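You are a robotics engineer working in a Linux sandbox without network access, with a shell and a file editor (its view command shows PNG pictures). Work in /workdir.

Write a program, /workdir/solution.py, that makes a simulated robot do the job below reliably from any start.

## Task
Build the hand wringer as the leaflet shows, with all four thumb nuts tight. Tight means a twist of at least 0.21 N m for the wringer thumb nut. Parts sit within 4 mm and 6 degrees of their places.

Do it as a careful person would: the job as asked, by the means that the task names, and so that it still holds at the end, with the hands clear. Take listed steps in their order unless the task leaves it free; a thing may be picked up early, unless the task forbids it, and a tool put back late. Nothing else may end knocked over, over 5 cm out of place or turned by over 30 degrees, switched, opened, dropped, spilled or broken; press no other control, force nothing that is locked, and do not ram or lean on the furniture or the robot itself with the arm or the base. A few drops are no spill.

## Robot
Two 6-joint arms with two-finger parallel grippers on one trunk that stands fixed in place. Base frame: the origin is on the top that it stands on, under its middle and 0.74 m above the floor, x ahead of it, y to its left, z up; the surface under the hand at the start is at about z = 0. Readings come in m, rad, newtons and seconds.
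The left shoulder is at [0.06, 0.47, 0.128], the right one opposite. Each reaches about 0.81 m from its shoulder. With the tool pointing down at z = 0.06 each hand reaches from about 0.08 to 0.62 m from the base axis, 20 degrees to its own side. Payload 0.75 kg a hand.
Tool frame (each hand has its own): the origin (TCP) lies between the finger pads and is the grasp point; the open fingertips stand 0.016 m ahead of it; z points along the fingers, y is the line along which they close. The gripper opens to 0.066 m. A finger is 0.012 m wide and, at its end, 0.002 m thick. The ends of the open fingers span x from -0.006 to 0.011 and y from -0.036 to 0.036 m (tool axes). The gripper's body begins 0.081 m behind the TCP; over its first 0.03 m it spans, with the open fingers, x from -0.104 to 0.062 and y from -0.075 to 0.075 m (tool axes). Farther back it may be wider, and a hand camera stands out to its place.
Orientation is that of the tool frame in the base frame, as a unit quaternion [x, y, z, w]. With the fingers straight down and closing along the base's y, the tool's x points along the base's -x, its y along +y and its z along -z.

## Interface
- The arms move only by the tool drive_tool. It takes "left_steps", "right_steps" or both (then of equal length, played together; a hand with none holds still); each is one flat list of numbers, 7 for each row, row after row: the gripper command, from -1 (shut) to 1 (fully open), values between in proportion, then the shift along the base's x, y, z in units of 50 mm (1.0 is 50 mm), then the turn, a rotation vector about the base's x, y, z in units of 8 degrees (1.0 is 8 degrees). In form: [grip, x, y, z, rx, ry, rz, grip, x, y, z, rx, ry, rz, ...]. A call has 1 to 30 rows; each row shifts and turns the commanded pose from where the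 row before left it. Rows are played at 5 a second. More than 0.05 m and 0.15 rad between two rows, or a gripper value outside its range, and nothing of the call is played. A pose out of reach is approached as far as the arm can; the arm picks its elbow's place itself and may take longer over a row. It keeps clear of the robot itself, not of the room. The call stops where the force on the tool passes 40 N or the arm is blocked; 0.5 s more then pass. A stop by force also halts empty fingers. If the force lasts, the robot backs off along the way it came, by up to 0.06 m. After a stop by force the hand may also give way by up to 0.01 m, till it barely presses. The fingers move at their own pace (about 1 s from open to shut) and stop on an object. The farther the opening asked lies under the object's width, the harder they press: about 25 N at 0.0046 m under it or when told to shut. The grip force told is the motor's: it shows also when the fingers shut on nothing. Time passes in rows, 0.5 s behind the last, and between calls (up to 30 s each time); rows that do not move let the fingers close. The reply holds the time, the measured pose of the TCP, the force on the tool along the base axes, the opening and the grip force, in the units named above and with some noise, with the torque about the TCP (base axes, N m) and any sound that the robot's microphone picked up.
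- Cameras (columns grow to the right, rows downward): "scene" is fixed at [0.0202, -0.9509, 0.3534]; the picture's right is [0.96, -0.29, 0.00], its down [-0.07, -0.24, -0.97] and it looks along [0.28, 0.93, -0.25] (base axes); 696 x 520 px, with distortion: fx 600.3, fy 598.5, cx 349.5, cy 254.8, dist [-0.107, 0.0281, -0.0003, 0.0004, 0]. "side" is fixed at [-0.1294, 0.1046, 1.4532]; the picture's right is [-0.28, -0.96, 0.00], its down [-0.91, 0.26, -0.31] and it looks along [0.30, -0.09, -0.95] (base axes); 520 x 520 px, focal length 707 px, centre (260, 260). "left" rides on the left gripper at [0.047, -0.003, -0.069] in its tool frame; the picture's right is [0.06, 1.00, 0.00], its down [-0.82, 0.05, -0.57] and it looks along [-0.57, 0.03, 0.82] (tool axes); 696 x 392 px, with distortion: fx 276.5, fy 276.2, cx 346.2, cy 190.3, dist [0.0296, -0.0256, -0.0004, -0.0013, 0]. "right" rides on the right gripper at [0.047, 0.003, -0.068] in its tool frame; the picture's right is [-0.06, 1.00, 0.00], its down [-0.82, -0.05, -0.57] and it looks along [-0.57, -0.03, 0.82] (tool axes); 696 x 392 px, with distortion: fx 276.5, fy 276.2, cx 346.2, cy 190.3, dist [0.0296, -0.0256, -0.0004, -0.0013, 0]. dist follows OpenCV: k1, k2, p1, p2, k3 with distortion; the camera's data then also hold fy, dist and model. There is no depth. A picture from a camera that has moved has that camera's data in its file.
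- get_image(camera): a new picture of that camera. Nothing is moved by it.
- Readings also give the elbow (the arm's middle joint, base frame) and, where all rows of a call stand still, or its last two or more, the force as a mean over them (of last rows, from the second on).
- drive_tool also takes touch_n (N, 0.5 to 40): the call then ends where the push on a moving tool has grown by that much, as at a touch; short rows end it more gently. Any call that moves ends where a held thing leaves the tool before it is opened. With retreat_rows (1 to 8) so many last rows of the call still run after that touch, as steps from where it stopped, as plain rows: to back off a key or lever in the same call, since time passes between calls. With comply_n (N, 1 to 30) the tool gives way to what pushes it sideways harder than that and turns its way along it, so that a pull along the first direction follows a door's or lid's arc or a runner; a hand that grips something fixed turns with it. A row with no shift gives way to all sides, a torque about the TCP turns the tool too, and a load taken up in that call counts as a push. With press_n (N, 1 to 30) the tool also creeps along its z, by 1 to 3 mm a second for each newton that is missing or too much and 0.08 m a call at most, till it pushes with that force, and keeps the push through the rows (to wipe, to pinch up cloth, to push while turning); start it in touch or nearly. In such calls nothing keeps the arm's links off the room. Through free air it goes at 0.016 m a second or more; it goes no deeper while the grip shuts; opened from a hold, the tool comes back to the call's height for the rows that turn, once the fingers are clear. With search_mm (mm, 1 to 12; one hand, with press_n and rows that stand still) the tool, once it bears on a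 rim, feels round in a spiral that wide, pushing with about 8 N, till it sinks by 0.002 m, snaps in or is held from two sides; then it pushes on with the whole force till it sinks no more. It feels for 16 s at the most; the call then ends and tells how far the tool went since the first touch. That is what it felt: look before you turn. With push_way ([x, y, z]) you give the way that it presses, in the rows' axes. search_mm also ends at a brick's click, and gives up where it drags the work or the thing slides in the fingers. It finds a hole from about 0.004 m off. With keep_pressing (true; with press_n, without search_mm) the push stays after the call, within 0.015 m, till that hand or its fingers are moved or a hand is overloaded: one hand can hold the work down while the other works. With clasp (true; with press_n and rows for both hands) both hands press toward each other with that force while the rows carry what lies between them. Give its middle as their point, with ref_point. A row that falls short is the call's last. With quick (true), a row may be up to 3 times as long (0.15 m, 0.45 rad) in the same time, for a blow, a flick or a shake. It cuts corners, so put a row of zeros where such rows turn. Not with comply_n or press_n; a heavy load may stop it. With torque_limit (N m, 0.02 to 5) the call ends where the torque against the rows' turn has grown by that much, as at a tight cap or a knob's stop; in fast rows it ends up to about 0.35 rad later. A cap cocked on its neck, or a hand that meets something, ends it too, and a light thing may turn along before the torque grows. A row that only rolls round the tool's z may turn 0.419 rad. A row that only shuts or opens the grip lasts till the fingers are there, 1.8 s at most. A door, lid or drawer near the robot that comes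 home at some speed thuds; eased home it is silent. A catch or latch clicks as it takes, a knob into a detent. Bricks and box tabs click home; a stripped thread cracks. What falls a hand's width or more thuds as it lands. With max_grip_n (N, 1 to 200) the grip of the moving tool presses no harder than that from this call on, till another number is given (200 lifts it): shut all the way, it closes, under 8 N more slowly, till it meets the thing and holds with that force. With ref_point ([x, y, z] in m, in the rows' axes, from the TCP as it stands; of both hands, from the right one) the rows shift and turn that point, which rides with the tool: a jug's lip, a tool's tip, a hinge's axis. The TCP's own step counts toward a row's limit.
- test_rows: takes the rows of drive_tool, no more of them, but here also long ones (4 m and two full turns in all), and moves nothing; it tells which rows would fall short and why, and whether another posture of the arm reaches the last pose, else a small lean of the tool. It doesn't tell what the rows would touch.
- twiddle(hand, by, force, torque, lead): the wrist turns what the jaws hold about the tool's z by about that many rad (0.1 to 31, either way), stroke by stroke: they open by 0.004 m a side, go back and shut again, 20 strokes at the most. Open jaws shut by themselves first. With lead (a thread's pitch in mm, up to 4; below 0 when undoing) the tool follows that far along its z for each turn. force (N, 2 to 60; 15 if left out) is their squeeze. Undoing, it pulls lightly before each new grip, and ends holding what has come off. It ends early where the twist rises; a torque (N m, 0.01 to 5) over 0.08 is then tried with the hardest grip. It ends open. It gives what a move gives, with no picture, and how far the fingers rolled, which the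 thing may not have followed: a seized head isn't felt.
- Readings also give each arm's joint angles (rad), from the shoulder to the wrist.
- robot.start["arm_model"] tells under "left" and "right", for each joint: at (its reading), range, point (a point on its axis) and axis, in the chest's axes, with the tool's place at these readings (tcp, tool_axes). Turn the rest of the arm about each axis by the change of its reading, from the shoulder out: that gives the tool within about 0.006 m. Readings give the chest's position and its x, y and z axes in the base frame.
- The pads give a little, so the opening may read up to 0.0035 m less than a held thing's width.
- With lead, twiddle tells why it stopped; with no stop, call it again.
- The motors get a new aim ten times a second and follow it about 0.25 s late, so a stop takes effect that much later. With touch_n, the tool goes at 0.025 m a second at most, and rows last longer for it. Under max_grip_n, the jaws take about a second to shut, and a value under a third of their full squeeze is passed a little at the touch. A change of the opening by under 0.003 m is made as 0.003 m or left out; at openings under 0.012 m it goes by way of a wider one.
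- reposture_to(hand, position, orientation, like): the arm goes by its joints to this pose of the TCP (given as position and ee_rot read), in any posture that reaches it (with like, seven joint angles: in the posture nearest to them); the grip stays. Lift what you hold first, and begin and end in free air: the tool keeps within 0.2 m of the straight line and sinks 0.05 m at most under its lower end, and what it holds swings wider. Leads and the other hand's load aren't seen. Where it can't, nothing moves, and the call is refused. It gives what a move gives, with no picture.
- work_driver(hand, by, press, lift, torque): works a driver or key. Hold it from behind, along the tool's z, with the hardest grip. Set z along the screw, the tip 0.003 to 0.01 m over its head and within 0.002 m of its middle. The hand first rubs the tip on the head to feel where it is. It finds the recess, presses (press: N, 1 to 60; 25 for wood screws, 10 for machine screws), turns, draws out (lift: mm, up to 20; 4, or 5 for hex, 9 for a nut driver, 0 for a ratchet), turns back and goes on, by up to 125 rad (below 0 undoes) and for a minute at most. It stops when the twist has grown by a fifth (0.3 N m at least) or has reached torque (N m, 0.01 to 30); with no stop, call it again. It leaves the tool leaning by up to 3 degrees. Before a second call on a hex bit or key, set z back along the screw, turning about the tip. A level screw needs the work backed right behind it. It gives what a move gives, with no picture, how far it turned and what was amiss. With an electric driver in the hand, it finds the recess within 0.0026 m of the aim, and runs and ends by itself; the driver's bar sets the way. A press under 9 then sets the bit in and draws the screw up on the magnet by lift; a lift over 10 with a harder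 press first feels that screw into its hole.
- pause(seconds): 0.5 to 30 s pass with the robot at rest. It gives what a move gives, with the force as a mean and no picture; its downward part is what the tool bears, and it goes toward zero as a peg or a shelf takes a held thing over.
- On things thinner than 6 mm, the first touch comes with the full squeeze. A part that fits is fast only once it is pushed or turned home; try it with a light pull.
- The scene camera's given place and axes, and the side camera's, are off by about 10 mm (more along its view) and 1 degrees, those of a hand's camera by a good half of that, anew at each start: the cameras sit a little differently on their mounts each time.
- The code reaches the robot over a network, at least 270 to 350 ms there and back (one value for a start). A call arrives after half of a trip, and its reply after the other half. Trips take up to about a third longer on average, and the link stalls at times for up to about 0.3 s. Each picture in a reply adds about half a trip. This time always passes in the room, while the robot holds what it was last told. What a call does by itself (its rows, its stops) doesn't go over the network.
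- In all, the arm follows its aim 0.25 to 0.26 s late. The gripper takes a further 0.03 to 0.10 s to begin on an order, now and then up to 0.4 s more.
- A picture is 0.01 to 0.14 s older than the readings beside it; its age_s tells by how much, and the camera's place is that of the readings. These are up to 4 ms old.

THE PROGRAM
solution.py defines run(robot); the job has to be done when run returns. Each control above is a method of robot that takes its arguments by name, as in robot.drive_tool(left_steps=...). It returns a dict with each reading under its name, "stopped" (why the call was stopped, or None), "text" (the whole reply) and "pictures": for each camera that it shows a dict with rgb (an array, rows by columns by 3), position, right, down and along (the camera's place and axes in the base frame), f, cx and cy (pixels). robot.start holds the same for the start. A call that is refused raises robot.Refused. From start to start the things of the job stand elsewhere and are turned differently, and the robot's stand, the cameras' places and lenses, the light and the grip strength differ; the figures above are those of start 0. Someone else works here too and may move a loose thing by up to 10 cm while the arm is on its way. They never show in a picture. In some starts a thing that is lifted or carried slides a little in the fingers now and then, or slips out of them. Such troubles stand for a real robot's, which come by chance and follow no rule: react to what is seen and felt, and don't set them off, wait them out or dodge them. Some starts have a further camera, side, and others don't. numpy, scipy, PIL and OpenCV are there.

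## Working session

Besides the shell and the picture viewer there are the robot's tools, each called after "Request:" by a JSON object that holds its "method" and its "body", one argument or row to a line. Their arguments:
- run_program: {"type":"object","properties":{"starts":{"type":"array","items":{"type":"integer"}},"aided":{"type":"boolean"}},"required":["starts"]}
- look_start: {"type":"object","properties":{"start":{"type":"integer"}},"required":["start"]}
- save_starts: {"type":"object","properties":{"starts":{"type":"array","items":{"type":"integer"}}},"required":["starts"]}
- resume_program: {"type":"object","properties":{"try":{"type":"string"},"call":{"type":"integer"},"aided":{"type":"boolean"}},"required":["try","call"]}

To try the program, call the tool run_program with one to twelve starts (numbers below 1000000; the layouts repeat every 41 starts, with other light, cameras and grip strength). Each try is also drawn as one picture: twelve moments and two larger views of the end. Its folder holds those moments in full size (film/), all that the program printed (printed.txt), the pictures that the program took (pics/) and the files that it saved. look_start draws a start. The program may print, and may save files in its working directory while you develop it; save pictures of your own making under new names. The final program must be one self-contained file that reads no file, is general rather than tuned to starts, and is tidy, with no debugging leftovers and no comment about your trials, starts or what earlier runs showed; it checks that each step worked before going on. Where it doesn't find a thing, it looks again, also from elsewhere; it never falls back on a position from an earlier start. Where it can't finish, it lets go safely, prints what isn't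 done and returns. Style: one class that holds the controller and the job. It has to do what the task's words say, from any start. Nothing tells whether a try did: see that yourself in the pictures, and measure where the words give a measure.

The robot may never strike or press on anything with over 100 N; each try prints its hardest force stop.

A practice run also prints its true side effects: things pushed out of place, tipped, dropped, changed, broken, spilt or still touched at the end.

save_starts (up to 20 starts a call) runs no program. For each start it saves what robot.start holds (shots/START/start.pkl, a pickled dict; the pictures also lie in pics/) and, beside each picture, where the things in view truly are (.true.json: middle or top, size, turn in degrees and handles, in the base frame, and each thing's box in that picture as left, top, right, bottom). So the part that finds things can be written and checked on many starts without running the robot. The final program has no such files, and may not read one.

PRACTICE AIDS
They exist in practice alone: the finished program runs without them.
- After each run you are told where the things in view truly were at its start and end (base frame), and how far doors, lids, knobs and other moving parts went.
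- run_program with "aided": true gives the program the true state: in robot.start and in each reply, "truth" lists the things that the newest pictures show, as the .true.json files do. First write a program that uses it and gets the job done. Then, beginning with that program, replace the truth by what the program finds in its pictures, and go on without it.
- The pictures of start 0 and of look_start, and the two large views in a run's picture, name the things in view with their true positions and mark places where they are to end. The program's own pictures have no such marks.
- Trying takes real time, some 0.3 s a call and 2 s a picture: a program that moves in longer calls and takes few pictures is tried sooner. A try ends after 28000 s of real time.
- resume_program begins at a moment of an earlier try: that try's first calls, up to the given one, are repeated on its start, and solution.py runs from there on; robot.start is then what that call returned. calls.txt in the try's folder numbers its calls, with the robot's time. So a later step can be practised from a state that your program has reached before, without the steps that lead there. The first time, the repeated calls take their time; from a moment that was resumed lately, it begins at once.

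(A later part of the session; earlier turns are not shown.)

```bash
cd /workdir && cat src/a_geom.py src/b_shape.py src/c_pic.py kin.py
```

```text
"""Builds the hand wringer with two arms, guided by the cameras on the hands."""
from types import SimpleNamespace as Record

import cv2
import numpy as np
from scipy.spatial.transform import Rotation

MM = 0.001
X, Y, Z = np.eye(3)


# ---------------------------------------------------------------- rigid motions

def turn(rotvec):
    return cv2.Rodrigues(np.asarray(rotvec, float))[0]


def rotvec_of(matrix):
    return Rotation.from_matrix(matrix[:3, :3]).as_rotvec()


def frame(origin=(0, 0, 0), axes=np.eye(3)):
    pose = np.eye(4)
    pose[:3, :3], pose[:3, 3] = axes, origin
    return pose


def inverse(pose):
    return frame(-pose[:3, :3].T @ pose[:3, 3], pose[:3, :3].T)


def carry(pose, points):
    return np.asarray(points) @ pose[:3, :3].T + pose[:3, 3]


def nudged(pose, step):
    """The pose shifted by step[:3] and turned about its own origin by step[3:], both in the outer axes."""
    return frame(pose[:3, 3] + step[:3], turn(step[3:]) @ pose[:3, :3])


def step_between(start, end):
    return np.r_[end[:3, 3] - start[:3, 3], rotvec_of(end[:3, :3] @ start[:3, :3].T)]


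def unit(vector):
    return vector / (np.linalg.norm(vector, axis=-1, keepdims=True) + 1e-12)


def yawed(degrees):
    return turn(Z * np.radians(degrees))


def heading(vector):
    return np.degrees(np.arctan2(vector[1], vector[0]))


def angle_between(a, b):
    return np.degrees(np.arccos(np.clip(unit(a) @ unit(b), -1, 1)))


def swing(a, b):
    """The smallest rotation that takes direction a to direction b."""
    return turn(unit(np.cross(a, b)) * np.radians(angle_between(a, b)))


# ---------------------------------------------------------------- shapes made of boxes and cylinders

def inside(shape, points):
    hit = np.zeros(len(points), bool)
    for low, high in shape.boxes:
        hit |= np.all((points > low) & (points < high), axis=1)
    for centre, axis, radius, half in shape.cylinders:
        offset = points - centre
        hit |= (abs(offset[:, axis]) < half) & ((offset ** 2).sum(1) - offset[:, axis] ** 2 < radius ** 2)
    return hit


def make_shape(boxes=(), cylinders=(), holes=(), spacing=3.0):
    """A solid with sample points on its creases; all measures are given in mm.

    A box is (x0, x1, y0, y1, z0, z1), a cylinder (centre, axis, radius, length), a hole's mouth (centre, axis, radius).
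    """
    shape = Record(boxes=[np.array(b, float).reshape(3, 2).T * MM for b in boxes],
                   cylinders=[(np.array(c) * MM, a, r * MM, n * MM / 2) for c, a, r, n in cylinders],
                   spacing=spacing * MM)
    eye, samples = np.eye(3), []

    def add_circle(centre, axis, radius, is_hole):
        count = max(16, int(2 * np.pi * radius / shape.spacing * (1.5 if is_hole else 1)))
        angle = (np.arange(count)[:, None] + 0.5) * 2 * np.pi / count
        out = np.cos(angle) * eye[axis - 2] + np.sin(angle) * eye[axis - 1]
        samples.append((centre + radius * out, np.cross(eye[axis], out), out, np.full(count, is_hole)))

    for corners in shape.boxes:
        for axis in range(3):
            length = corners[1, axis] - corners[0, axis]
            count = max(2, int(round(length / shape.spacing)))
            for i, j in np.ndindex(2, 2):
                points = np.empty((count, 3))
                points[:, axis] = corners[0, axis] + length * (np.arange(count) + 0.5) / count
                points[:, axis - 2], points[:, axis - 1] = corners[i, axis - 2], corners[j, axis - 1]
                samples.append((points, np.tile(eye[axis], (count, 1)), np.tile(eye[axis - 1], (count, 1)),
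                                np.zeros(count, bool)))
    for centre, axis, radius, half in shape.cylinders:
        for side in (-1, 1):
            add_circle(centre + side * half * eye[axis], axis, radius, False)
    for centre, axis, radius in holes:
        add_circle(np.array(centre) * MM, axis, radius * MM, True)
    points, along, across, is_hole = (np.concatenate(part) for part in zip(*samples))
    solid = sum(inside(shape, points + 0.1 * MM * (i * across + j * np.cross(along, across))).astype(int)
                for i in (-1, 1) for j in (-1, 1))
    keep = is_hole | (solid % 2 == 1)
    shape.points, shape.along, shape.is_hole = points[keep], along[keep], is_hole[keep]
    shape.low, shape.high = points.min(0), points.max(0)
    return shape


def blocked(shape, points, eye, grow=-0.15 * MM):
    """Which sight lines from the points to the eye pass through the shape (all in the shape's frame)."""
    ray = eye - points
    ray = np.where(abs(ray) < 1e-9, 1e-9, ray)
    hit = np.zeros(len(points), bool)
    for low, high in shape.boxes:
        a, b = (low - grow - points) / ray, (high + grow - points) / ray
        hit |= np.maximum(np.minimum(a, b).max(1), 0) < np.minimum(np.maximum(a, b).min(1), 1)
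    for centre, axis, radius, half in shape.cylinders:
        offset, flat = points - centre, [axis - 2, axis - 1]
        a, b = (-half - grow - offset[:, axis]) / ray[:, axis], (half + grow - offset[:, axis]) / ray[:, axis]
        square = (ray[:, flat] ** 2).sum(1)
        middle = -(ray[:, flat] * offset[:, flat]).sum(1) / square
        spread = middle ** 2 - ((offset[:, flat] ** 2).sum(1) - (radius + grow) ** 2) / square
        root = np.sqrt(np.maximum(spread, 0))
        enter = np.maximum(np.maximum(np.minimum(a, b), middle - root), 0)
        hit |= (spread > 0) & (enter < np.minimum(np.minimum(np.maximum(a, b), middle + root), 1))
    return hit


def edge_samples(shape, eye):
    """Creases and cylinder outlines as seen from the eye: points, directions, and which lie on a hole's mouth."""
    points, along = [shape.points], [shape.along]
    for centre, axis, radius, half in shape.cylinders:
        direction = np.eye(3)[axis]
        toward = (eye - centre) * (1 - direction)
        cosine = min(1.0, radius / max(np.linalg.norm(toward), 1e-9))
        count = max(2, int(round(2 * half / shape.spacing)))
        line = centre + direction * half * (2 * (np.arange(count)[:, None] + 0.5) / count - 1)
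        for side in (-1, 1):
            out = cosine * unit(toward) + side * np.sqrt(1 - cosine ** 2) * np.cross(direction, unit(toward))
            points.append(line + radius * out)
            along.append(np.tile(direction, (count, 1)))
    points = np.concatenate(points)
    return points, np.concatenate(along), np.r_[shape.is_hole, np.zeros(len(points) - len(shape.points), bool)]


# ---------------------------------------------------------------- pictures

def make_view(picture):
    """A picture without lens distortion, with the camera's stated pose (x right, y down, z ahead)."""
    focal = np.array([picture['f'], picture.get('fy', picture['f'])])
    centre = np.array([picture['cx'], picture['cy']], float)
    matrix = np.array([[focal[0], 0, centre[0]], [0, focal[1], centre[1]], [0, 0, 1]])
    rgb = np.asarray(picture['rgb'], np.float32)
    size = rgb.shape[1::-1]
    maps = cv2.initUndistortRectifyMap(matrix, np.array(picture.get('dist', [0.0] * 5), float), None, matrix, size,
                                       cv2.CV_32FC1)
    rgb = np.clip(cv2.remap(rgb, *maps, cv2.INTER_CUBIC, borderMode=cv2.BORDER_REPLICATE), 0, 255)
    usable = (maps[0] > 1) & (maps[0] < size[0] - 2) & (maps[1] > 1) & (maps[1] < size[1] - 2)
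    u, _, v = np.linalg.svd(np.c_[picture['right'], picture['down'], picture['along']])
    return Record(rgb=cv2.GaussianBlur(rgb, (0, 0), 0.6), focal=focal, centre=centre, usable=usable,
                  pose=frame(picture['position'], u @ v))


def project(view, points):
    """Pixels of points that are given in the camera's frame."""
    return points[..., :2] / np.maximum(points[..., 2:], 1e-3) * view.focal + view.centre


def sight(view, pixels):
    """Directions in the camera's frame that the pixels look along."""
    flat = (np.asarray(pixels, float) - view.centre) / view.focal
    return np.concatenate([flat, np.ones(flat.shape[:-1] + (1,))], -1)


def sample(image, pixels):
    flat = np.asarray(pixels, np.float32).reshape(-1, 2)
    padded = np.zeros((-(-len(flat) // 1024) * 1024 or 1024, 2), np.float32)
    padded[:len(flat)] = flat
    values = cv2.remap(image, padded.reshape(-1, 1024, 2), None, cv2.INTER_LINEAR, borderMode=cv2.BORDER_REPLICATE)
    return values.reshape(len(padded), -1)[:len(flat)].reshape(np.shape(pixels)[:-1] + image.shape[2:])


def is_usable(view, pixels):
    column, row = np.round(pixels).astype(int).T
    height, width = view.usable.shape
    within = (column >= 0) & (column < width) & (row >= 0) & (row < height)
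    return within & view.usable[np.clip(row, 0, height - 1), np.clip(column, 0, width - 1)]


def visible_edges(view, shape, pose, covers=()):
    """The edge samples of a shape that show in a view; pose and covers (shape, pose) are in the camera's frame."""
    eye = inverse(pose)[:3, 3]
    points, along, is_hole = edge_samples(shape, eye)
    seen = carry(pose, points)
    index = np.flatnonzero((seen[:, 2] > 0.02) & is_usable(view, project(view, seen)))
    index = index[~blocked(shape, points[index], eye)]
    for cover, place in covers:
        back = inverse(place)
        index = index[~blocked(cover, carry(back, seen[index]), back[:3, 3], 0.7 * MM)]
    pixels = project(view, seen[index])
    run = project(view, carry(pose, points[index] + along[index] * 0.1 * MM)) - pixels
    extent = np.linalg.norm(run, axis=1) * shape.spacing / (0.1 * MM)
    return Record(index=index, points=points[index], pixels=pixels, normals=unit(run)[:, ::-1] * (1, -1),
                  weights=np.clip(extent / 4, 0.05, 1), is_hole=is_hole[index])


def contrast_across(view, edges, reach):
    """The colour contrast per pixel along each edge sample's normal, at half-pixel offsets up to reach."""
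    offsets = np.arange(-reach - 1, reach + 1.01, 0.5)
    line = edges.pixels[:, None] + offsets[None, :, None] * edges.normals[:, None]
    aside = edges.normals[:, None, ::-1] * (1.2, -1.2)
    colours = sum(sample(view.rgb, line + k * aside) for k in (-1, 0, 1)) / 3
    change, level = colours[:, 2:] - colours[:, :-2], colours[:, 1:-1]
    level = level + 12
    shade = (change * level).sum(2) / (level ** 2).sum(2)
    tint = np.linalg.norm(change - shade[..., None] * level, axis=2) / np.linalg.norm(level, axis=2)
    strength = np.hypot(shade, 2.5 * tint)
    sharpness = strength * np.linalg.norm(level, axis=2)
    return offsets[1:-1], strength, sharpness


def find_edges(view, edges, reach):
    """For each edge sample the three likeliest edges in the picture: their offsets along the normal and strengths."""
    offsets, strength, sharpness = contrast_across(view, edges, reach)
    before, here, after = sharpness[:, :-2], sharpness[:, 1:-1], sharpness[:, 2:]
    peaks = np.where((here > before) & (here >= after), strength[:, 1:-1], 0)
    exact = offsets[1:-1] + 0.25 * (before - after) / np.minimum(before - 2 * here + after, -1e-9)
    best = np.argsort(-peaks * np.exp(-0.5 * (offsets[1:-1] / reach) ** 2), axis=1)[:, :3]
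    strength = np.take_along_axis(peaks, best, 1)
    edges.offsets = np.where(strength > 0, np.take_along_axis(exact, best, 1), 99)
    edges.strengths = strength ** 2 / (strength ** 2 + 0.06 ** 2)
    return edges


def edge_misfit(view, edges, pose, spread):
    """How far each sample at this pose lies from its likeliest edge, how much that counts, and its slopes by the pose."""
    arm = edges.points @ pose[:3, :3].T
    seen = arm + pose[:3, 3]
    moved = ((project(view, seen) - edges.pixels) * edges.normals).sum(1)
    gaps = edges.offsets - moved[:, None]
    likely = edges.strengths / (1 + (gaps / spread) ** 2) ** 2
    pick = np.arange(len(gaps)), likely.argmax(1)
    scaled = edges.normals * view.focal / seen[:, 2:]
    slope = np.c_[scaled, -(scaled * seen[:, :2]).sum(1) / seen[:, 2]]
    return gaps[pick], likely[pick] * edges.weights, np.c_[slope, np.cross(arm, slope)]


import numpy as np
from scipy.spatial.transform import Rotation as Rot
def rv(w): return Rot.from_rotvec(w).as_matrix()
def vr(R): return Rot.from_matrix(R).as_rotvec()
DOWN=np.diag([-1.,1.,-1.])
def ori(yaw=0,pitch=0,roll=0):
    return Rot.from_euler('ZYX',[yaw,pitch,roll],degrees=True).as_matrix()@DOWN
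IDX=[0,1,3,4,5,6]
class Arm:
    def __init__(s,start,h):
        m=start['arm_model'][h]; c=np.array([0,0,0.128])
        s.at=np.array(m['at'])[IDX]; s.rng=np.array(m['range'])[IDX]
        s.pt=np.array(m['point'])[IDX]+c; a=np.array(m['axis'])[IDX]; s.ax=a/np.linalg.norm(a,axis=1)[:,None]
        s.tcp=np.array(m['tcp'])+c; U,_,V=np.linalg.svd(np.array(m['tool_axes']).T); s.R0=U@V
    def fk(s,q,full=False):
        R=np.eye(3);t=np.zeros(3);P=[];A=[]
        for i in range(6):
            P.append(R@s.pt[i]+t);A.append(R@s.ax[i])
            Ri=rv(s.ax[i]*(q[i]-s.at[i])); t=t+R@(s.pt[i]-Ri@s.pt[i]); R=R@Ri
        p=R@s.tcp+t
        if full: return p,R@s.R0,np.array(P),np.array(A)
        return p,R@s.R0
    def ik(s,p,R,q):
        q=np.array(q,float)
        for it in range(60):
            pp,RR,P,A=s.fk(q,True)
            e=np.r_[p-pp,0.2*vr(R@RR.T)]
            if np.linalg.norm(e)<1e-5: break
            J=np.r_[np.cross(A,pp-P).T,0.2*A.T]
            dq=J.T@np.linalg.solve(J@J.T+1e-5*np.eye(6),e)
            dq*=min(1,0.3/np.abs(dq).max())
            q=np.clip(q+dq,s.rng[:,0],s.rng[:,1])
        return q,np.linalg.norm(e)
```

```bash
cd /workdir && cat dev.py vis.py t3.py t4.py t6.py t7.py dimfit.py truth.py tile.py crop.py solution.py
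```

```text
import numpy as np, pickle, os, time, sys
from kin import *
class C:
    def __init__(s,robot):
        s.r=robot; s.last=robot.start; s.log=[('start',robot.start)]
        s.A={h:Arm(robot.start,h) for h in('left','right')}
        s.cmd={h:s.pose(h) for h in('left','right')}; s.g={'left':1,'right':1}; s.verbose=True
    def pose(s,h): return np.array(s.last[h+'_position']),Rot.from_quat(s.last[h+'_ee_rot']).as_matrix()
    def q(s,h): return np.array(s.last[h+'_joint angles'])[IDX]
    def go(s,h,p,R,hold=2,step=0.035,**k):
        p=np.array(p,float);p0,R0=s.cmd[h]
        q,e=s.A[h].ik(p,R,s.q(h))
        if e>1e-3 or q[2]<0.3: print('unreachable',h,p,e,q); return False
        d=p-p0;w=vr(R@R0.T)
        n=int(max(1,np.ceil(np.linalg.norm(d)/step),np.ceil(np.linalg.norm(w)/0.13)))
        rows=[[s.g[h],*(d/n/0.05),*(np.degrees(w)/n/8)]]*n+[[s.g[h],0,0,0,0,0,0]]*hold
        while rows:
            s.last=s.r.drive_tool(**{h+'_steps':[float(x) for r in rows[:30] for x in r]},**k); rows=rows[30:]
        s.cmd[h]=(p,R); pm,Rm=s.pose(h)
        if s.verbose: print(h,'t',s.last['t'],'err',np.round((pm-p)*1e3,1),np.round(np.degrees(vr(Rm@R.T)),1),'F',s.last[h+'_force'],s.last['stopped'])
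        s.log.append(('move',h,p,R,{k:v for k,v in s.last.items() if k!='pictures'}))
        return True
    def grip(s,h,g,n=3,**k):
        s.g[h]=g; s.last=s.r.drive_tool(**{h+'_steps':[g,0,0,0,0,0,0]*n},**k)
        s.log.append(('move',h,*s.cmd[h],{k:v for k,v in s.last.items() if k!='pictures'}))
    def pic(s,c):
        r=s.r.get_image(camera=c); s.log.append(('pic',c,r,{k:v for k,v in s.last.items() if k!='pictures'})); return r
    def view(s,h,p,R):
        if s.go(h,p,R): s.pic(h)
    def save(s): pickle.dump(s.log,open('log.pkl','wb'))
    def go2(s,T,hold=2,step=0.045):
        D={}
        for h,(p,R) in T.items():
            p=np.array(p,float);q,e=s.A[h].ik(p,R,s.q(h))
            if e>1e-3 or q[2]<0.3: print('unreachable',h,p,e,q); continue
            D[h]=(p-s.cmd[h][0],vr(R@s.cmd[h][1].T)); s.cmd[h]=(p,R)
        if not D: return []
        n=int(max(max(1,np.ceil(np.linalg.norm(d)/step),np.ceil(np.linalg.norm(w)/0.14)) for d,w in D.values()))
        rows={h:[[s.g[h],*(d/n/0.05),*(np.degrees(w)/n/8)]]*n+[[s.g[h],0,0,0,0,0,0]]*hold for h,(d,w) in D.items()}
        for i in range(0,n+hold,30):
            s.last=s.r.drive_tool(**{h+'_steps':[float(x) for r in rows[h][i:i+30] for x in r] for h in rows})
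        if s.last['stopped']: print(s.last['stopped'])
        s.log.append(('move',None,None,None,{k:v for k,v in s.last.items() if k!='pictures'}))
        return list(D)
import glob
for f in ('a_geom','b_shape','c_pic'): exec(open('/workdir/src/%s.py'%f).read())
import pickle
np.set_printoptions(precision=3,suppress=True,linewidth=200)
def draw(view,items,scale=2,gamma=0.8):
    im=(255*(view.rgb[...,::-1]/255)**gamma).astype(np.uint8); im=cv2.resize(im,None,fx=scale,fy=scale,interpolation=cv2.INTER_CUBIC)
    for px,col in items:
        for p in px:
            if abs(p).max()<5000: cv2.circle(im,tuple(int(v) for v in ((p+.5)*scale-.5)*16),12,col,-1,cv2.LINE_AA,4)
    return im
def load(run):
    L=pickle.load(open(glob.glob('/workdir/runs/%s*/log.pkl'%run)[0],'rb')); out=[]; last=None
    for e in L:
        if e[0]=='move': last=e[4]
        if e[0]=='pic':
            v=make_view(e[2]['pictures'][e[1]]); v.hand=e[1]; v.read=last; v.truth=e[2].get('truth'); out.append(v)
    return out
from vis import *
from tile import tile
from scipy.optimize import minimize
def base_shape(d):
    # x: toward the back, y: left, z from the mat's top
    D=Record(**d)
    b=[(-D.px,D.px,-D.py,D.py,0,D.pz),(-D.px-D.st,-D.px+D.si,-D.sy,D.sy,D.s0,D.s1)]
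    c=[]
    for s in(-1,1):
        y=s*D.ry
        b+=[(-D.bx,-D.nx,y-D.by,y+D.by,D.pz-1,D.bz),(D.nx,D.bx,y-D.by,y+D.by,D.pz-1,D.bz),(-D.nx-1,D.nx+1,y-D.by,y+D.by,D.pz-1,D.nz)]
        b+=[(s*D.lx-D.lw,s*D.lx+D.lw,-D.ly,D.ly,D.pz-1,D.lz)]
        for t in(-1,1):
            c+=[((t*D.rx,y,(D.bz-1+D.tz0)/2),2,D.rr,D.tz0-D.bz+1),((t*D.rx,y,(D.tz0+D.tz1)/2),2,D.tr,D.tz1-D.tz0)]
    return make_shape(b,c,spacing=4)
d0=dict(px=60,py=120,pz=8,st=1,si=3,sy=50,s0=2,s1=9,ry=100,bx=40,nx=6,by=10,bz=50,nz=44,lx=45,lw=1.5,ly=55,lz=11,rx=28,rr=3.5,tr=4,tz0=150,tz1=172)
def green(v):
    r,g,b=v.rgb.transpose(2,0,1)
    return np.clip(((g-r)/(g+r+20)-0.04)/0.06,0,1)
def hackmask(v,ref):
    v.usable=v.usable&ref
def fingermask(W):
    m=np.max([v.rgb.max(2) for v in W],0)
    s=np.std([v.rgb.mean(2) for v in W],0)
    return cv2.erode(((m>110)).astype(np.uint8),np.ones((9,9)))>0
def render(v,shape,pose):
    im=np.zeros(v.usable.shape,np.uint8)
    for lo,hi in shape.boxes:
        c=np.array([[(lo,hi)[i][0],(lo,hi)[j][1],(lo,hi)[k][2]] for i,j,k in np.ndindex(2,2,2)])
        cv2.fillConvexPoly(im,cv2.convexHull(np.clip(project(v,carry(pose,c)),-3000,3000).astype(np.int32)),1)
    return im
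def coarse(v,shape,pose):
    G=green(v); M=v.usable.astype(np.float32)
    for it in range(3):
        m=render(v,shape,pose).astype(np.float32); S=(2*G-1)*M; r=60 if it==0 else 12
        sc=cv2.matchTemplate(np.pad(S.astype(np.float32),r),m,cv2.TM_CCORR); iy,ix=np.unravel_index(sc.argmax(),sc.shape)
        if m.sum()==0: break
        c=np.argwhere(m).mean(0)[::-1]
        pose=frame((0,0,0),swing(sight(v,c),sight(v,c+(ix-r,iy-r))))@pose
    return pose
def fit(v,shape,pose,sched=((12,6),(8,3),(5,2),(3,1),(3,.7)),prior=None):
    p0=pose
    for reach,spread in sched:
        e=visible_edges(v,shape,pose)
        if len(e.index)<20: return pose,0,None
        find_edges(v,e,reach)
        for it in range(4):
            g,w,J=edge_misfit(v,e,pose,spread); w=w/spread**2*0.2
            Pm=np.diag([1/.02**2]*3+[1/.1**2]*3)
            pose=nudged(pose,np.linalg.solve(J.T@(J*w[:,None])+Pm,J.T@(w*g)+Pm@step_between(pose,p0)))
    g,w,J=edge_misfit(v,e,pose,1.0)
    return pose,w.sum()/e.weights.sum(),e
if __name__=='__main__':
    V=load('004'); S=base_shape(d0); B=frame((.42,0,.009))
    ims=[]
    for h in('left','right'):
        W=[v for v in V if v.hand==h]; m=fingermask(W[:22])
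        for v in W[:22]: hackmask(v,m)
        for k in (0,3,4,7,12,19):
            v=W[k]; P=inverse(v.pose)@B; P=coarse(v,S,P); P,sc,e=fit(v,S,P)
            print(h,k,sc,(v.pose@P)[:3,3],np.degrees(rotvec_of(v.pose@P)))
            if h=='right': ims.append(draw(v,[(visible_edges(v,S,P).pixels,(0,0,255))],2)[:,350:1050])
    cv2.imwrite('v/a.png',tile(ims,3,.8))
from dimfit import *
def base_shape(d):
    D=Record(**d)
    b=[(-D.px,D.px,-D.py,D.py,0,D.pz),(-D.px-D.st,-D.px,-D.sy,D.sy,D.s0,D.s1)]
    c=[];m=[]
    for s in(-1,1):
        y=s*D.ry
        b+=[(-D.bx,-D.nx,y-D.by,y+D.by,D.pz,D.bz),(D.nx,D.bx,y-D.by,y+D.by,D.pz,D.bz),(-D.nx,D.nx,y-D.by,y+D.by,D.pz,D.nz)]
        b+=[(s*D.lx-D.lw,s*D.lx+D.lw,-D.ly,D.ly,D.pz,D.lz)]
        for t in(-1,1):
            c+=[((t*D.rx,y,(D.bz+D.tz1)/2),2,D.rr,D.tz1-D.bz)]; m+=[((t*D.rx,y,D.tz0),2,D.rr),((t*D.rx,y,D.tz2),2,D.tr)]
    return make_shape(b,c,m,spacing=4)
if __name__=='__main__':
    d,O=pickle.load(open('basefit.pkl','rb'))
    for h in O:
        for o in O[h]: o[0].focal=np.array([276.5,276.2])
    d.update(st=2,s0=2,s1=9,px=62,pz=10,bz=53,nz=47.5,lw=1.5,lx=46,lz=13,tz0=144,tz1=164,tz2=165,tr=3.2); d.pop('si')
    free=[k for k in d if k!='ry']
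    for i in range(3): d=dimfit(base_shape,d,free,O['left']+O['right'],rounds=((4,1.5),(3,1),(3,.7),(3,.7),(3,.7)))
    pickle.dump((d,O),open('basefit2.pkl','wb'))
    S=base_shape(d)
    cv2.imwrite('v/a.png',tile([draw(v,[(visible_edges(v,S,P).pixels,(0,0,255))],3)[:1000,600:1450] for v,P in [O['right'][k] for k in(4,10)]],2))
    for h in O:
        for v,P in O[h]:
            W=v.pose@P; print(h,np.array(v.read[h+'_joint angles']),(W[:3,3]-(.42,0,.009))*1e3,np.degrees(rotvec_of(W)).round(1),fit(v,S,P,((3,.7),))[1].round(2))
from vis import *
from tile import tile
def finger_shape(d,w):
    D=Record(**d); P=[];A=[]
    for s in(-1,1):
        pts=np.array([(D.x0,D.y0,-20),(D.x1,D.y1,16),(D.x2,D.y2,16),(D.x3,D.y3,-20)])*MM
        pts[:,1]=s*(pts[:,1]+w/2)
        for (a,b),n in zip(zip(pts,pts[1:]),(16,8,16)):
            t=np.linspace(.12,.88,n)[:,None] if n==8 else np.linspace(.05,.95,n)[:,None]
            P.append(a+(b-a)*t);A.append(np.tile(unit(b-a)*s,(n,1)))
    P=np.concatenate(P)
    return Record(points=P,along=np.concatenate(A),is_hole=np.zeros(len(P),bool),boxes=[],cylinders=[],spacing=2*MM)
def toolpose(v): return frame(v.read[v.hand+'_position'],Rotation.from_quat(v.read[v.hand+'_ee_rot']).as_matrix())
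def meanview(W):
    v=Record(**vars(W[0])); v.rgb=np.mean([w.rgb for w in W],0); return v
def coarse_f(v,S,P):
    g=np.log(cv2.GaussianBlur(v.rgb.sum(2),(0,0),1.5)+20)
    e=visible_edges(v,S,P); best=(-1e9,)
    sh=np.array([(a,b,0) for a in np.arange(-20,21,1) for b in np.arange(-20,21,1)])*MM
    for dz in np.arange(-30,31,2)*MM:
        px=project(v,carry(P,e.points)[None]+sh[:,None]+(0,0,dz))
        sc=np.minimum(sample(g,px+3*e.normals)-sample(g,px-3*e.normals),1).mean(1)
        sc=abs(sc)
        if sc.max()>best[0]: best=(sc.max(),sh[sc.argmax()]+(0,0,dz))
    return nudged(P,np.r_[best[1],0,0,0]),best[0]
def load5(s):
    L=pickle.load(open('runs/005_start%d/log.pkl'%s,'rb')); out=[]
    for e in L:
        if e[0]=='pic':
            v=make_view(e[2]['pictures'][e[1]]); v.hand=e[1]; v.read=e[3]; out.append(v)
    return out
S5=(1,2,3,4,7,13,18,19,24,25,29,33)
if __name__=='__main__':
    d=dict(x0=12,y0=22,x1=5,y1=1,x2=-5,y2=0,x3=-10,y3=0)
    obs=[]
    def add(v,key,w):
        P0=inverse(v.pose)@toolpose(v); obs.append((key,v,w,P0))
    for s in S5:
        V=load5(s)
        for h in('left','right'): add(meanview([v for v in V if v.hand==h]),(s,h),.066)
    V=load('004')
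    for h in('left','right'):
        W=[v for v in V if v.hand==h]; add(meanview(W[:22]),(8,h),.066)
        for v in W[22:25]: add(v,(8,h),v.read[h+'_width'])
    pose={};prior={}
    for key,v,w,P0 in obs:
        if key not in pose: pose[key],sc=coarse_f(v,finger_shape(d,w),P0); prior[key]=P0
    keys=list(pose); free=list(d); n=len(free)
    for reach,spread in((20,10),(15,6),(10,4),(8,3),(5,2),(4,1),(3,.7),(3,.5),(3,.5),(3,.5)):
        N=n+6*len(keys);H=np.zeros((N,N));b=np.zeros(N);H[:n,:n]=np.eye(n)/100;ws=[]
        for key,v,w,P0 in obs:
            S=finger_shape(d,w);P=pose[key];e=find_edges(v,visible_edges(v,S,P),reach);g,wt,J=edge_misfit(v,e,P,spread);ws.append(wt.mean()/e.weights.mean());wt=wt/spread**2*.3
            K=np.array([((project(v,carry(P,finger_shape({**d,k:d[k]+.01},w).points[e.index]))-e.pixels)*e.normals).sum(1)/.01 for k in free]).T
            i=np.r_[np.arange(n),n+6*keys.index(key)+np.arange(6)];A=np.c_[K,J];H[np.ix_(i,i)]+=A.T@(A*wt[:,None]);b[i]+=A.T@(wt*g)
        for k,key in enumerate(keys):
            i=n+6*k+np.arange(6);Pm=np.array([1/.005**2]*2+[1/.008**2]+[1/.008**2]*3);H[i,i]+=Pm;b[i]+=Pm*step_between(pose[key],prior[key])
        x=np.linalg.solve(H,b)
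        for k,dx in zip(free,x): d[k]+=dx
        for k,key in enumerate(keys): pose[key]=nudged(pose[key],x[n+6*k:n+6*k+6])
    print({k:round(float(x),2) for k,x in d.items()},np.sqrt(np.diag(np.linalg.inv(H)))[:n],np.round(ws,2))
    for key in keys: s=step_between(prior[key],pose[key]);print(key,(s[:3]*1e3).round(1),np.degrees(s[3:]).round(2))
    pickle.dump(pose,open('mounts.pkl','wb'))
    cv2.imwrite('v/a.png',tile([draw(v,[(visible_edges(v,finger_shape(d,w),pose[key]).pixels,(0,0,255))],1.2) for key,v,w,_ in obs[22:28]],2))
from t4 import *
from t6 import toolpose
from kin import Arm,IDX
from truth import start
from scipy.optimize import least_squares
d,O=pickle.load(open('basefit2.pkl','rb'));M=pickle.load(open('mounts.pkl','rb'))
d={k:v*.99 for k,v in d.items()}; d['lz']=d['pz']+2
S=base_shape(d); st=start(8)
def torques(A,q):
    p,R,P,ax=A.fk(q,True)
    cs=[(P[1]+P[2])/2,(P[2]+P[4])/2,P[4]+.45*(p-P[4])];m=[.8,.6,.8];first=[2,3,6]
    return np.array([sum(mm*np.cross(c-P[j],[0,0,-9.81])@ax[j] for c,mm,f in zip(cs,m,first) if j<f) for j in range(6)])
for h in('left','right'):
    A=Arm(st,h); D=[]
    for v,P in O[h]:
        P=P.copy();P[:3,3]*=.99
        P,sc,e=fit(v,S,P,((3,1),(3,.7),(3,.7)));g,w,J=edge_misfit(v,e,P,.7);H=J.T@(J*w[:,None])*.5
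        q=np.array(v.read[h+'_joint angles'])[IDX];T=toolpose(v);q,_=A.ik(T[:3,3],T[:3,:3],q)
        D.append((q,torques(A,q),P,np.linalg.inv(H)))
    print('sd of fit',np.median([np.sqrt(np.diag(x[3])) for x in D],0)*1e3)
    def pred(x,q,tau):
        p,R=A.fk(q+x[:6]+x[6:12]*tau)
        return nudged(M[8,h],x[12:18])@inverse(frame(p,R))@nudged(frame((.42,0,.009)),x[18:24])
    for name,sig in(('offsets',np.r_[[.03]*6,[1e-9]*6,[1e-9]*6,.02,.02,.02,1e-9,1e-9,.02]),
                 ('+flex',np.r_[[.03]*6,[.01,.01,.02,.05,.05,.01],[1e-9]*6,.02,.02,.02,1e-9,1e-9,.02]),
                 ('+mount',np.r_[[.03]*6,[.01,.01,.02,.05,.05,.01],[.003]*3,[.01]*3,.02,.02,.02,1e-9,1e-9,.02]),
                 ('+tilt',np.r_[[.03]*6,[.01,.01,.02,.05,.05,.01],[.003]*3,[.01]*3,.02,.02,.02,.02,.02,.02])):
        def res(u):
            x=u*sig
            return np.r_[np.concatenate([np.linalg.solve(np.linalg.cholesky(C+np.diag([.0005**2]*3+[.001**2]*3)),step_between(pred(x,q,t),P)) for q,t,P,C in D]),u]
        r=least_squares(res,np.zeros(24));x=r.x*sig
        E=[]
        for q,t,P,C in D:
            Tt=inverse(P)@nudged(M[8,h],x[12:18]);Tp=inverse(pred(x,q,t))@nudged(M[8,h],x[12:18]);E.append(step_between(Tp,Tt))
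        E=np.array(E)
        print(h,name,'rms mm',(E[:,:3].std(0)*1e3).round(2),'deg',np.degrees(E[:,3:].std(0)).round(2),'off',np.degrees(x[:6]).round(1),'flex',np.degrees(x[6:12]).round(2),'mount',(x[12:15]*1e3).round(1),np.degrees(x[15:18]).round(2),'base',(x[18:21]*1e3).round(1),np.degrees(x[21:]).round(2))
    print(np.c_[E[:,:3]*1e3,np.degrees(E[:,3:]),[x[1] for x in D]].round(1)[:8])
from t3 import *
def dimfit(maker,d,free,obs,rounds=((6,3),(5,2),(4,1.5),(3,1),(3,.7),(3,.7)),sig=3.0,focal=False):
    # obs: list of [view,pose,covers]
    d=dict(d); d00=dict(d)
    for reach,spread in rounds:
        S=maker(d); Sd=[]
        for k in free:
            for eps in(1e-3,-1e-3):
                S2=maker({**d,k:d[k]+eps})
                if len(S2.points)==len(S.points): break
            Sd.append((S2,eps))
        n=len(free)+(1 if focal else 0); H=np.eye(n)/sig**2; b=np.array([(d00[k]-d[k])/sig**2 for k in free]+[0]*(n-len(free))); keep=[]
        for o in obs:
            v=o[0]; o[1],sc,e=fit(v,S,o[1],((reach,spread),))
            if e is None: continue
            P=o[1]; e=find_edges(v,visible_edges(v,S,P,o[2] if len(o)>2 else ()),reach); g,w,J=edge_misfit(v,e,P,spread); w=w/spread**2*.2
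            eye=inverse(P)[:3,3]; K=[]
            for S2,eps in Sd:
                p2=edge_samples(S2,eye)[0]
                K.append(((project(v,carry(P,p2[e.index]))-e.pixels)*e.normals).sum(1)/eps if len(p2)==len(edge_samples(S,eye)[0]) else np.zeros(len(g)))
            if focal: K.append(((e.pixels-v.centre)*e.normals).sum(1)*0.01)
            K=np.array(K).T; K[abs(K)>50]=0
            A=np.linalg.inv(J.T@(J*w[:,None])+np.diag([1/.02**2]*3+[1/.1**2]*3)); Bm=J.T@(K*w[:,None])
            H+=K.T@(K*w[:,None])-Bm.T@A@Bm; b+=K.T@(w*g)-Bm.T@A@(J.T@(w*g)); keep.append((o,A,Bm,sc))
        x=np.linalg.solve(H,b)*1.3
        for k,dx in zip(free,x): d[k]+=dx
        for o,A,Bm,sc in keep: o[1]=nudged(o[1],-A@Bm@x)
        if focal:
            for v in {id(o[0]):o[0] for o in obs}.values(): v.focal=v.focal*(1+.01*x[-1])
    sd=np.sqrt(np.diag(np.linalg.inv(H)))
    print('score',np.mean([k[3] for k in keep]).round(3),' '.join('%s=%.2f(%.2f)'%(k,d[k],s) for k,s in zip(free,sd)),obs[0][0].focal)
    return d
if __name__=='__main__':
    V=load('004'); d=dict(d0,tz0=144,tz1=165,py=120,ly=60,s1=8.5,si=0); S=base_shape(d); B=frame((.42,0,.009))
    O={}
    for h in('left','right'):
        W=[v for v in V if v.hand==h]; m=fingermask(W[:22]); O[h]=[]
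        for k,v in enumerate(W[:22]):
            hackmask(v,m)
            if k in(10,11,17): continue
            P=inverse(v.pose)@B; P=coarse(v,S,P); P,sc,e=fit(v,S,P)
            O[h].append([v,P])
    free=[k for k in d if k!='ry']
    for i in range(2): d=dimfit(base_shape,d,free,O['left']+O['right'])
    for h in O: dimfit(base_shape,d,free,O[h],focal=True)
    pickle.dump((d,O),open('basefit.pkl','wb'))
    S=base_shape(d)
    cv2.imwrite('v/a.png',tile([draw(v,[(visible_edges(v,S,P).pixels,(0,0,255))],3)[:1000,600:1450] for v,P in [O['right'][k] for k in(3,7)]],2))
import json,glob,pickle,numpy as np
def things(s):
    out=[]
    for f in sorted(glob.glob(f'shots/{s}/pics/*.true.json')):
        for t in json.load(open(f))['things']:
            if not any(o['name']==t['name'] and o['centre']==t['centre'] for o in out): out.append(t)
    return out
def start(s): return pickle.load(open(f'shots/{s}/start.pkl','rb'))
import sys,cv2,numpy as np
def tile(ims,cols,scale=1.0):
    ims=[cv2.resize(i,None,fx=scale,fy=scale,interpolation=cv2.INTER_AREA if scale<1 else cv2.INTER_CUBIC) for i in ims]
    h=max(i.shape[0] for i in ims);w=max(i.shape[1] for i in ims)
    rows=(len(ims)+cols-1)//cols
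    o=np.zeros((rows*h,cols*w,3),np.uint8)
    for k,i in enumerate(ims):
        o[k//cols*h:k//cols*h+i.shape[0],k%cols*w:k%cols*w+i.shape[1]]=i
    return o
if __name__=='__main__':
    out,cols,scale=sys.argv[1],int(sys.argv[2]),float(sys.argv[3])
    ims=[]
    for f in sys.argv[4:]:
        i=cv2.imread(f); cv2.putText(i,'/'.join(f.split('/')[-3:]).replace('pics/','').replace('.png',''),(4,14),0,0.5,(0,255,255),1); ims.append(i)
    cv2.imwrite(out,tile(ims,cols,scale))
import sys,cv2,numpy as np
from tile import tile
# out cols scale  file:x0,y0,x1,y1 ...
ims=[]
for a in sys.argv[4:]:
    f,b=a.split(':');x0,y0,x1,y1=map(int,b.split(','))
    i=cv2.imread(f)[y0:y1,x0:x1]
    i=(255*(i/255.)**0.75).astype(np.uint8)
    ims.append(i)
cv2.imwrite(sys.argv[1],tile(ims,int(sys.argv[2]),float(sys.argv[3])))
import sys; sys.path.insert(0,'/workdir')
from dev import *
def run(robot):
    c=C(robot); c.verbose=False
    def P(sg,x,y,z,yaw,pitch): return ([x,y*sg,z],ori(-yaw*sg,pitch))
    def both(l,r):
        for h in c.go2({'left':P(1,*l),'right':P(-1,*r)}): c.pic(h)
    both((.30,.36,.25,0,25),(.30,.40,.25,0,25))
    both((.36,.32,.25,0,10),(.36,.36,.25,0,10))
    both((.44,.36,.25,0,0),(.44,.36,.25,0,0))
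    both((.50,.38,.22,0,-5),(.50,.38,.22,0,-5))
    both((.38,.36,.25,0,0),(.40,.18,.24,0,0))
    both((.32,.36,.25,0,0),(.38,.16,.24,50,0))
    both((.32,.36,.2,0,0),(.42,.16,.23,90,-10))
    both((.32,.36,.25,0,0),(.35,.10,.23,0,0))
    both((.32,.36,.25,0,0),(.28,.16,.25,0,25))
    both((.38,.18,.24,50,0),(.3,.36,.25,0,0))
    for l in ((.42,.16,.23,90,-10),(.35,.10,.23,0,0),(.27,.10,.25,0,20)):
        c.view('left',*P(1,*l))
    c.go('left',*P(1,.3,.36,.25,0,0))
    c.pic('scene')
    T=robot.start['truth']; T=T['things'] if isinstance(T,dict) else T
    T=[t for t in T if t['tilt']>8 and 'roller' not in t['name'] and t['centre'][1]<0][:4]
    for t in T:
        x,y,z=t['centre']; yaw=np.degrees(np.arctan2(y+.47,x-.06))
        c.go('right',[x,y,.22],ori(yaw),hold=0)
        c.view('right',[x,y,.10],ori(yaw))
        c.go('right',[x,y,.22],ori(yaw),hold=0)
    c.save()
```

View /workdir/start0/pics/000_scene.png

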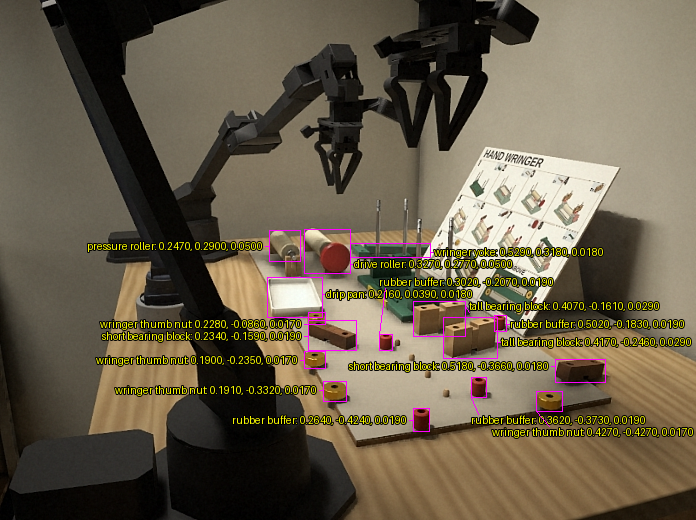

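View /workdir/start0/pics/000_side.png

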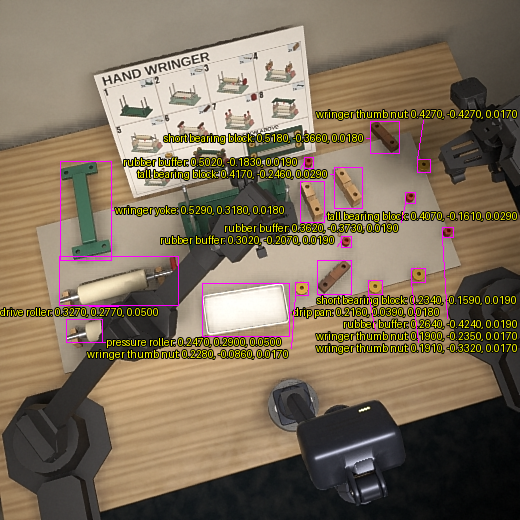

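```bash
cd /workdir && ls runs runs/003_start0/pics runs/002*/pics runs/001*/pics | head -120; ls v; cat shots/0/pics/000_side.true.json | head -60
```

```text
runs:
003_start0
004_start8
005_start1
005_start13
005_start18
005_start19
005_start2
005_start24
005_start25
005_start29
005_start3
005_start33
005_start4
005_start7

runs/003_start0/pics:
000_left.json
000_left.png
000_right.json
000_right.png
000_scene.json
000_scene.png
000_side.json
000_side.png
002_left.json
002_left.png
005_left.json
005_left.png
007_left.json
007_left.png
010_left.json
010_left.png
012_left.json
012_left.png
015_scene.json
015_scene.png
016_side.json
016_side.png
018_right.json
018_right.png
021_right.json
021_right.png
023_right.json
023_right.png
025_right.json
025_right.png
028_right.json
028_right.png
030_right.json
030_right.png
033_right.json
033_right.png
035_right.json
035_right.png
038_right.json
038_right.png
041_right.json
041_right.png
044_right.json
044_right.png
048_right.json
048_right.png
050_right.json
050_right.png
054_right.json
054_right.png
056_right.json
056_right.png
059_right.json
059_right.png
061_right.json
061_right.png
a.png
b.png
{"time_s": 0.0, "things": [{"name": "drip pan", "centre": [0.216, 0.039, 0.018], "size": [0.172, 0.085, 0.017], "yaw": -96.0, "tilt": 0, "foot_top_z": [0.009, 0.026], "box": [202, 283, 289, 336]}, {"name": "drive roller", "centre": [0.327, 0.277, 0.05], "size": [0.25, 0.062, 0.062], "yaw": -90.0, "tilt": 11, "foot_top_z": [0.014, 0.087], "box": [59, 256, 178, 305]}, {"name": "pressure roller", "centre": [0.247, 0.29, 0.05], "size": [0.224, 0.04, 0.04], "yaw": -90.0, "tilt": 11, "foot_top_z": [0.027, 0.074], "box": [66, 319, 102, 342]}, {"name": "tall bearing block", "centre": [0.417, -0.246, 0.029], "size": [0.02, 0.08, 0.041], "yaw":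 103.0, "tilt": 0, "foot_top_z": [0.009, 0.05], "box": [334, 167, 362, 208]}, {"name": "short bearing block", "centre": [0.234, -0.159, 0.019], "size": [0.02, 0.08, 0.02], "yaw": 29.0, "tilt": 0, "foot_top_z": [0.009, 0.029], "box": [317, 260, 351, 294]}, {"name": "tall bearing block", "centre": [0.407, -0.161, 0.029], "size": [0.02, 0.08, 0.041], "yaw": -85.0, "tilt": 0, "foot_top_z": [0.009, 0.05], "box": [300, 181, 324, 222]}, {"name": "short bearing block", "centre": [0.518, -0.366, 0.018], "size": [0.02, 0.08, 0.02], "yaw": 108.0, "tilt": 11, "foot_top_z": [0.0, 0.035], "box": [370, 121, 399, 153]}, {"name": "wringer yoke", "centre": [0.529, 0.318, 0.018], "size": [0.222, 0.08, 0.02], "yaw": -2.0, "tilt": 4, "foot_top_z": [0.0, 0.036], "box": [60, 161, 111, 260]}, {"name": "rubber buffer", "centre": [0.362, -0.373, 0.019], "size": [0.018, 0.018, 0.02], "yaw": -178.0, "tilt": 0, "foot_top_z": [0.009, 0.029], "box": [405, 192, 415, 203]}, {"name": "rubber buffer", "centre": [0.502, -0.183, 0.019], "size": [0.018, 0.018, 0.02], "yaw": 0.0, "tilt": 0, "foot_top_z": [0.009, 0.029], "box": [304, 157, 313, 168]}, {"name": "rubber buffer", "centre": [0.302, -0.207, 0.019], "size": [0.018, 0.018, 0.02], "yaw": -171.0, "tilt": 0, "foot_top_z": [0.009, 0.029], "box": [341, 236, 351, 247]}, {"name": "rubber buffer", "centre": [0.264, -0.424, 0.019], "size": [0.018, 0.018, 0.02], "yaw": -24.0, "tilt": 0, "foot_top_z": [0.009, 0.029], "box": [442, 227, 453, 237]}, {"name": "wringer thumb nut", "centre": [0.19, -0.235, 0.017], "size": [0.028, 0.028, 0.015], "yaw": 61.0, "tilt": 0, "foot_top_z": [0.009, 0.024], "box": [368, 280, 382, 294]}, {"name": "wringer thumb nut", "centre": [0.191, -0.332, 0.017], "size": [0.028, 0.028, 0.015], "yaw": 12.0, "tilt": 0, "foot_top_z": [0.009, 0.024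], "box": [411, 268, 425, 282]}, {"name": "wringer thumb nut", "centre": [0.228, -0.086, 0.017], "size": [0.028, 0.028, 0.015], "yaw": 82.0, "tilt": 0, "foot_top_z": [0.009, 0.024], "box": [295, 282, 308, 295]}, {"name": "wringer thumb nut", "centre": [0.427, -0.427, 0.017], "size": [0.028, 0.028, 0.015], "yaw": 118.0, "tilt": 0, "foot_top_z": [0.009, 0.024], "box": [417, 159, 430, 172]}]}ls: cannot access 'runs/002*/pics': No such file or directory
ls: cannot access 'runs/001*/pics': No such file or directory
```

```bash
cd /workdir && python tile.py v/a.png 3 0.9 runs/003_start0/pics/0{02,05,07,10,12}_left.png runs/003_start0/pics/0{18,21,23,25}_right.png && python tile.py v/b.png 3 0.9 runs/003_start0/pics/0{28,30,33,35,38,41,44,48,50,54,56,59}_right.png
```

```text
(no output)
```

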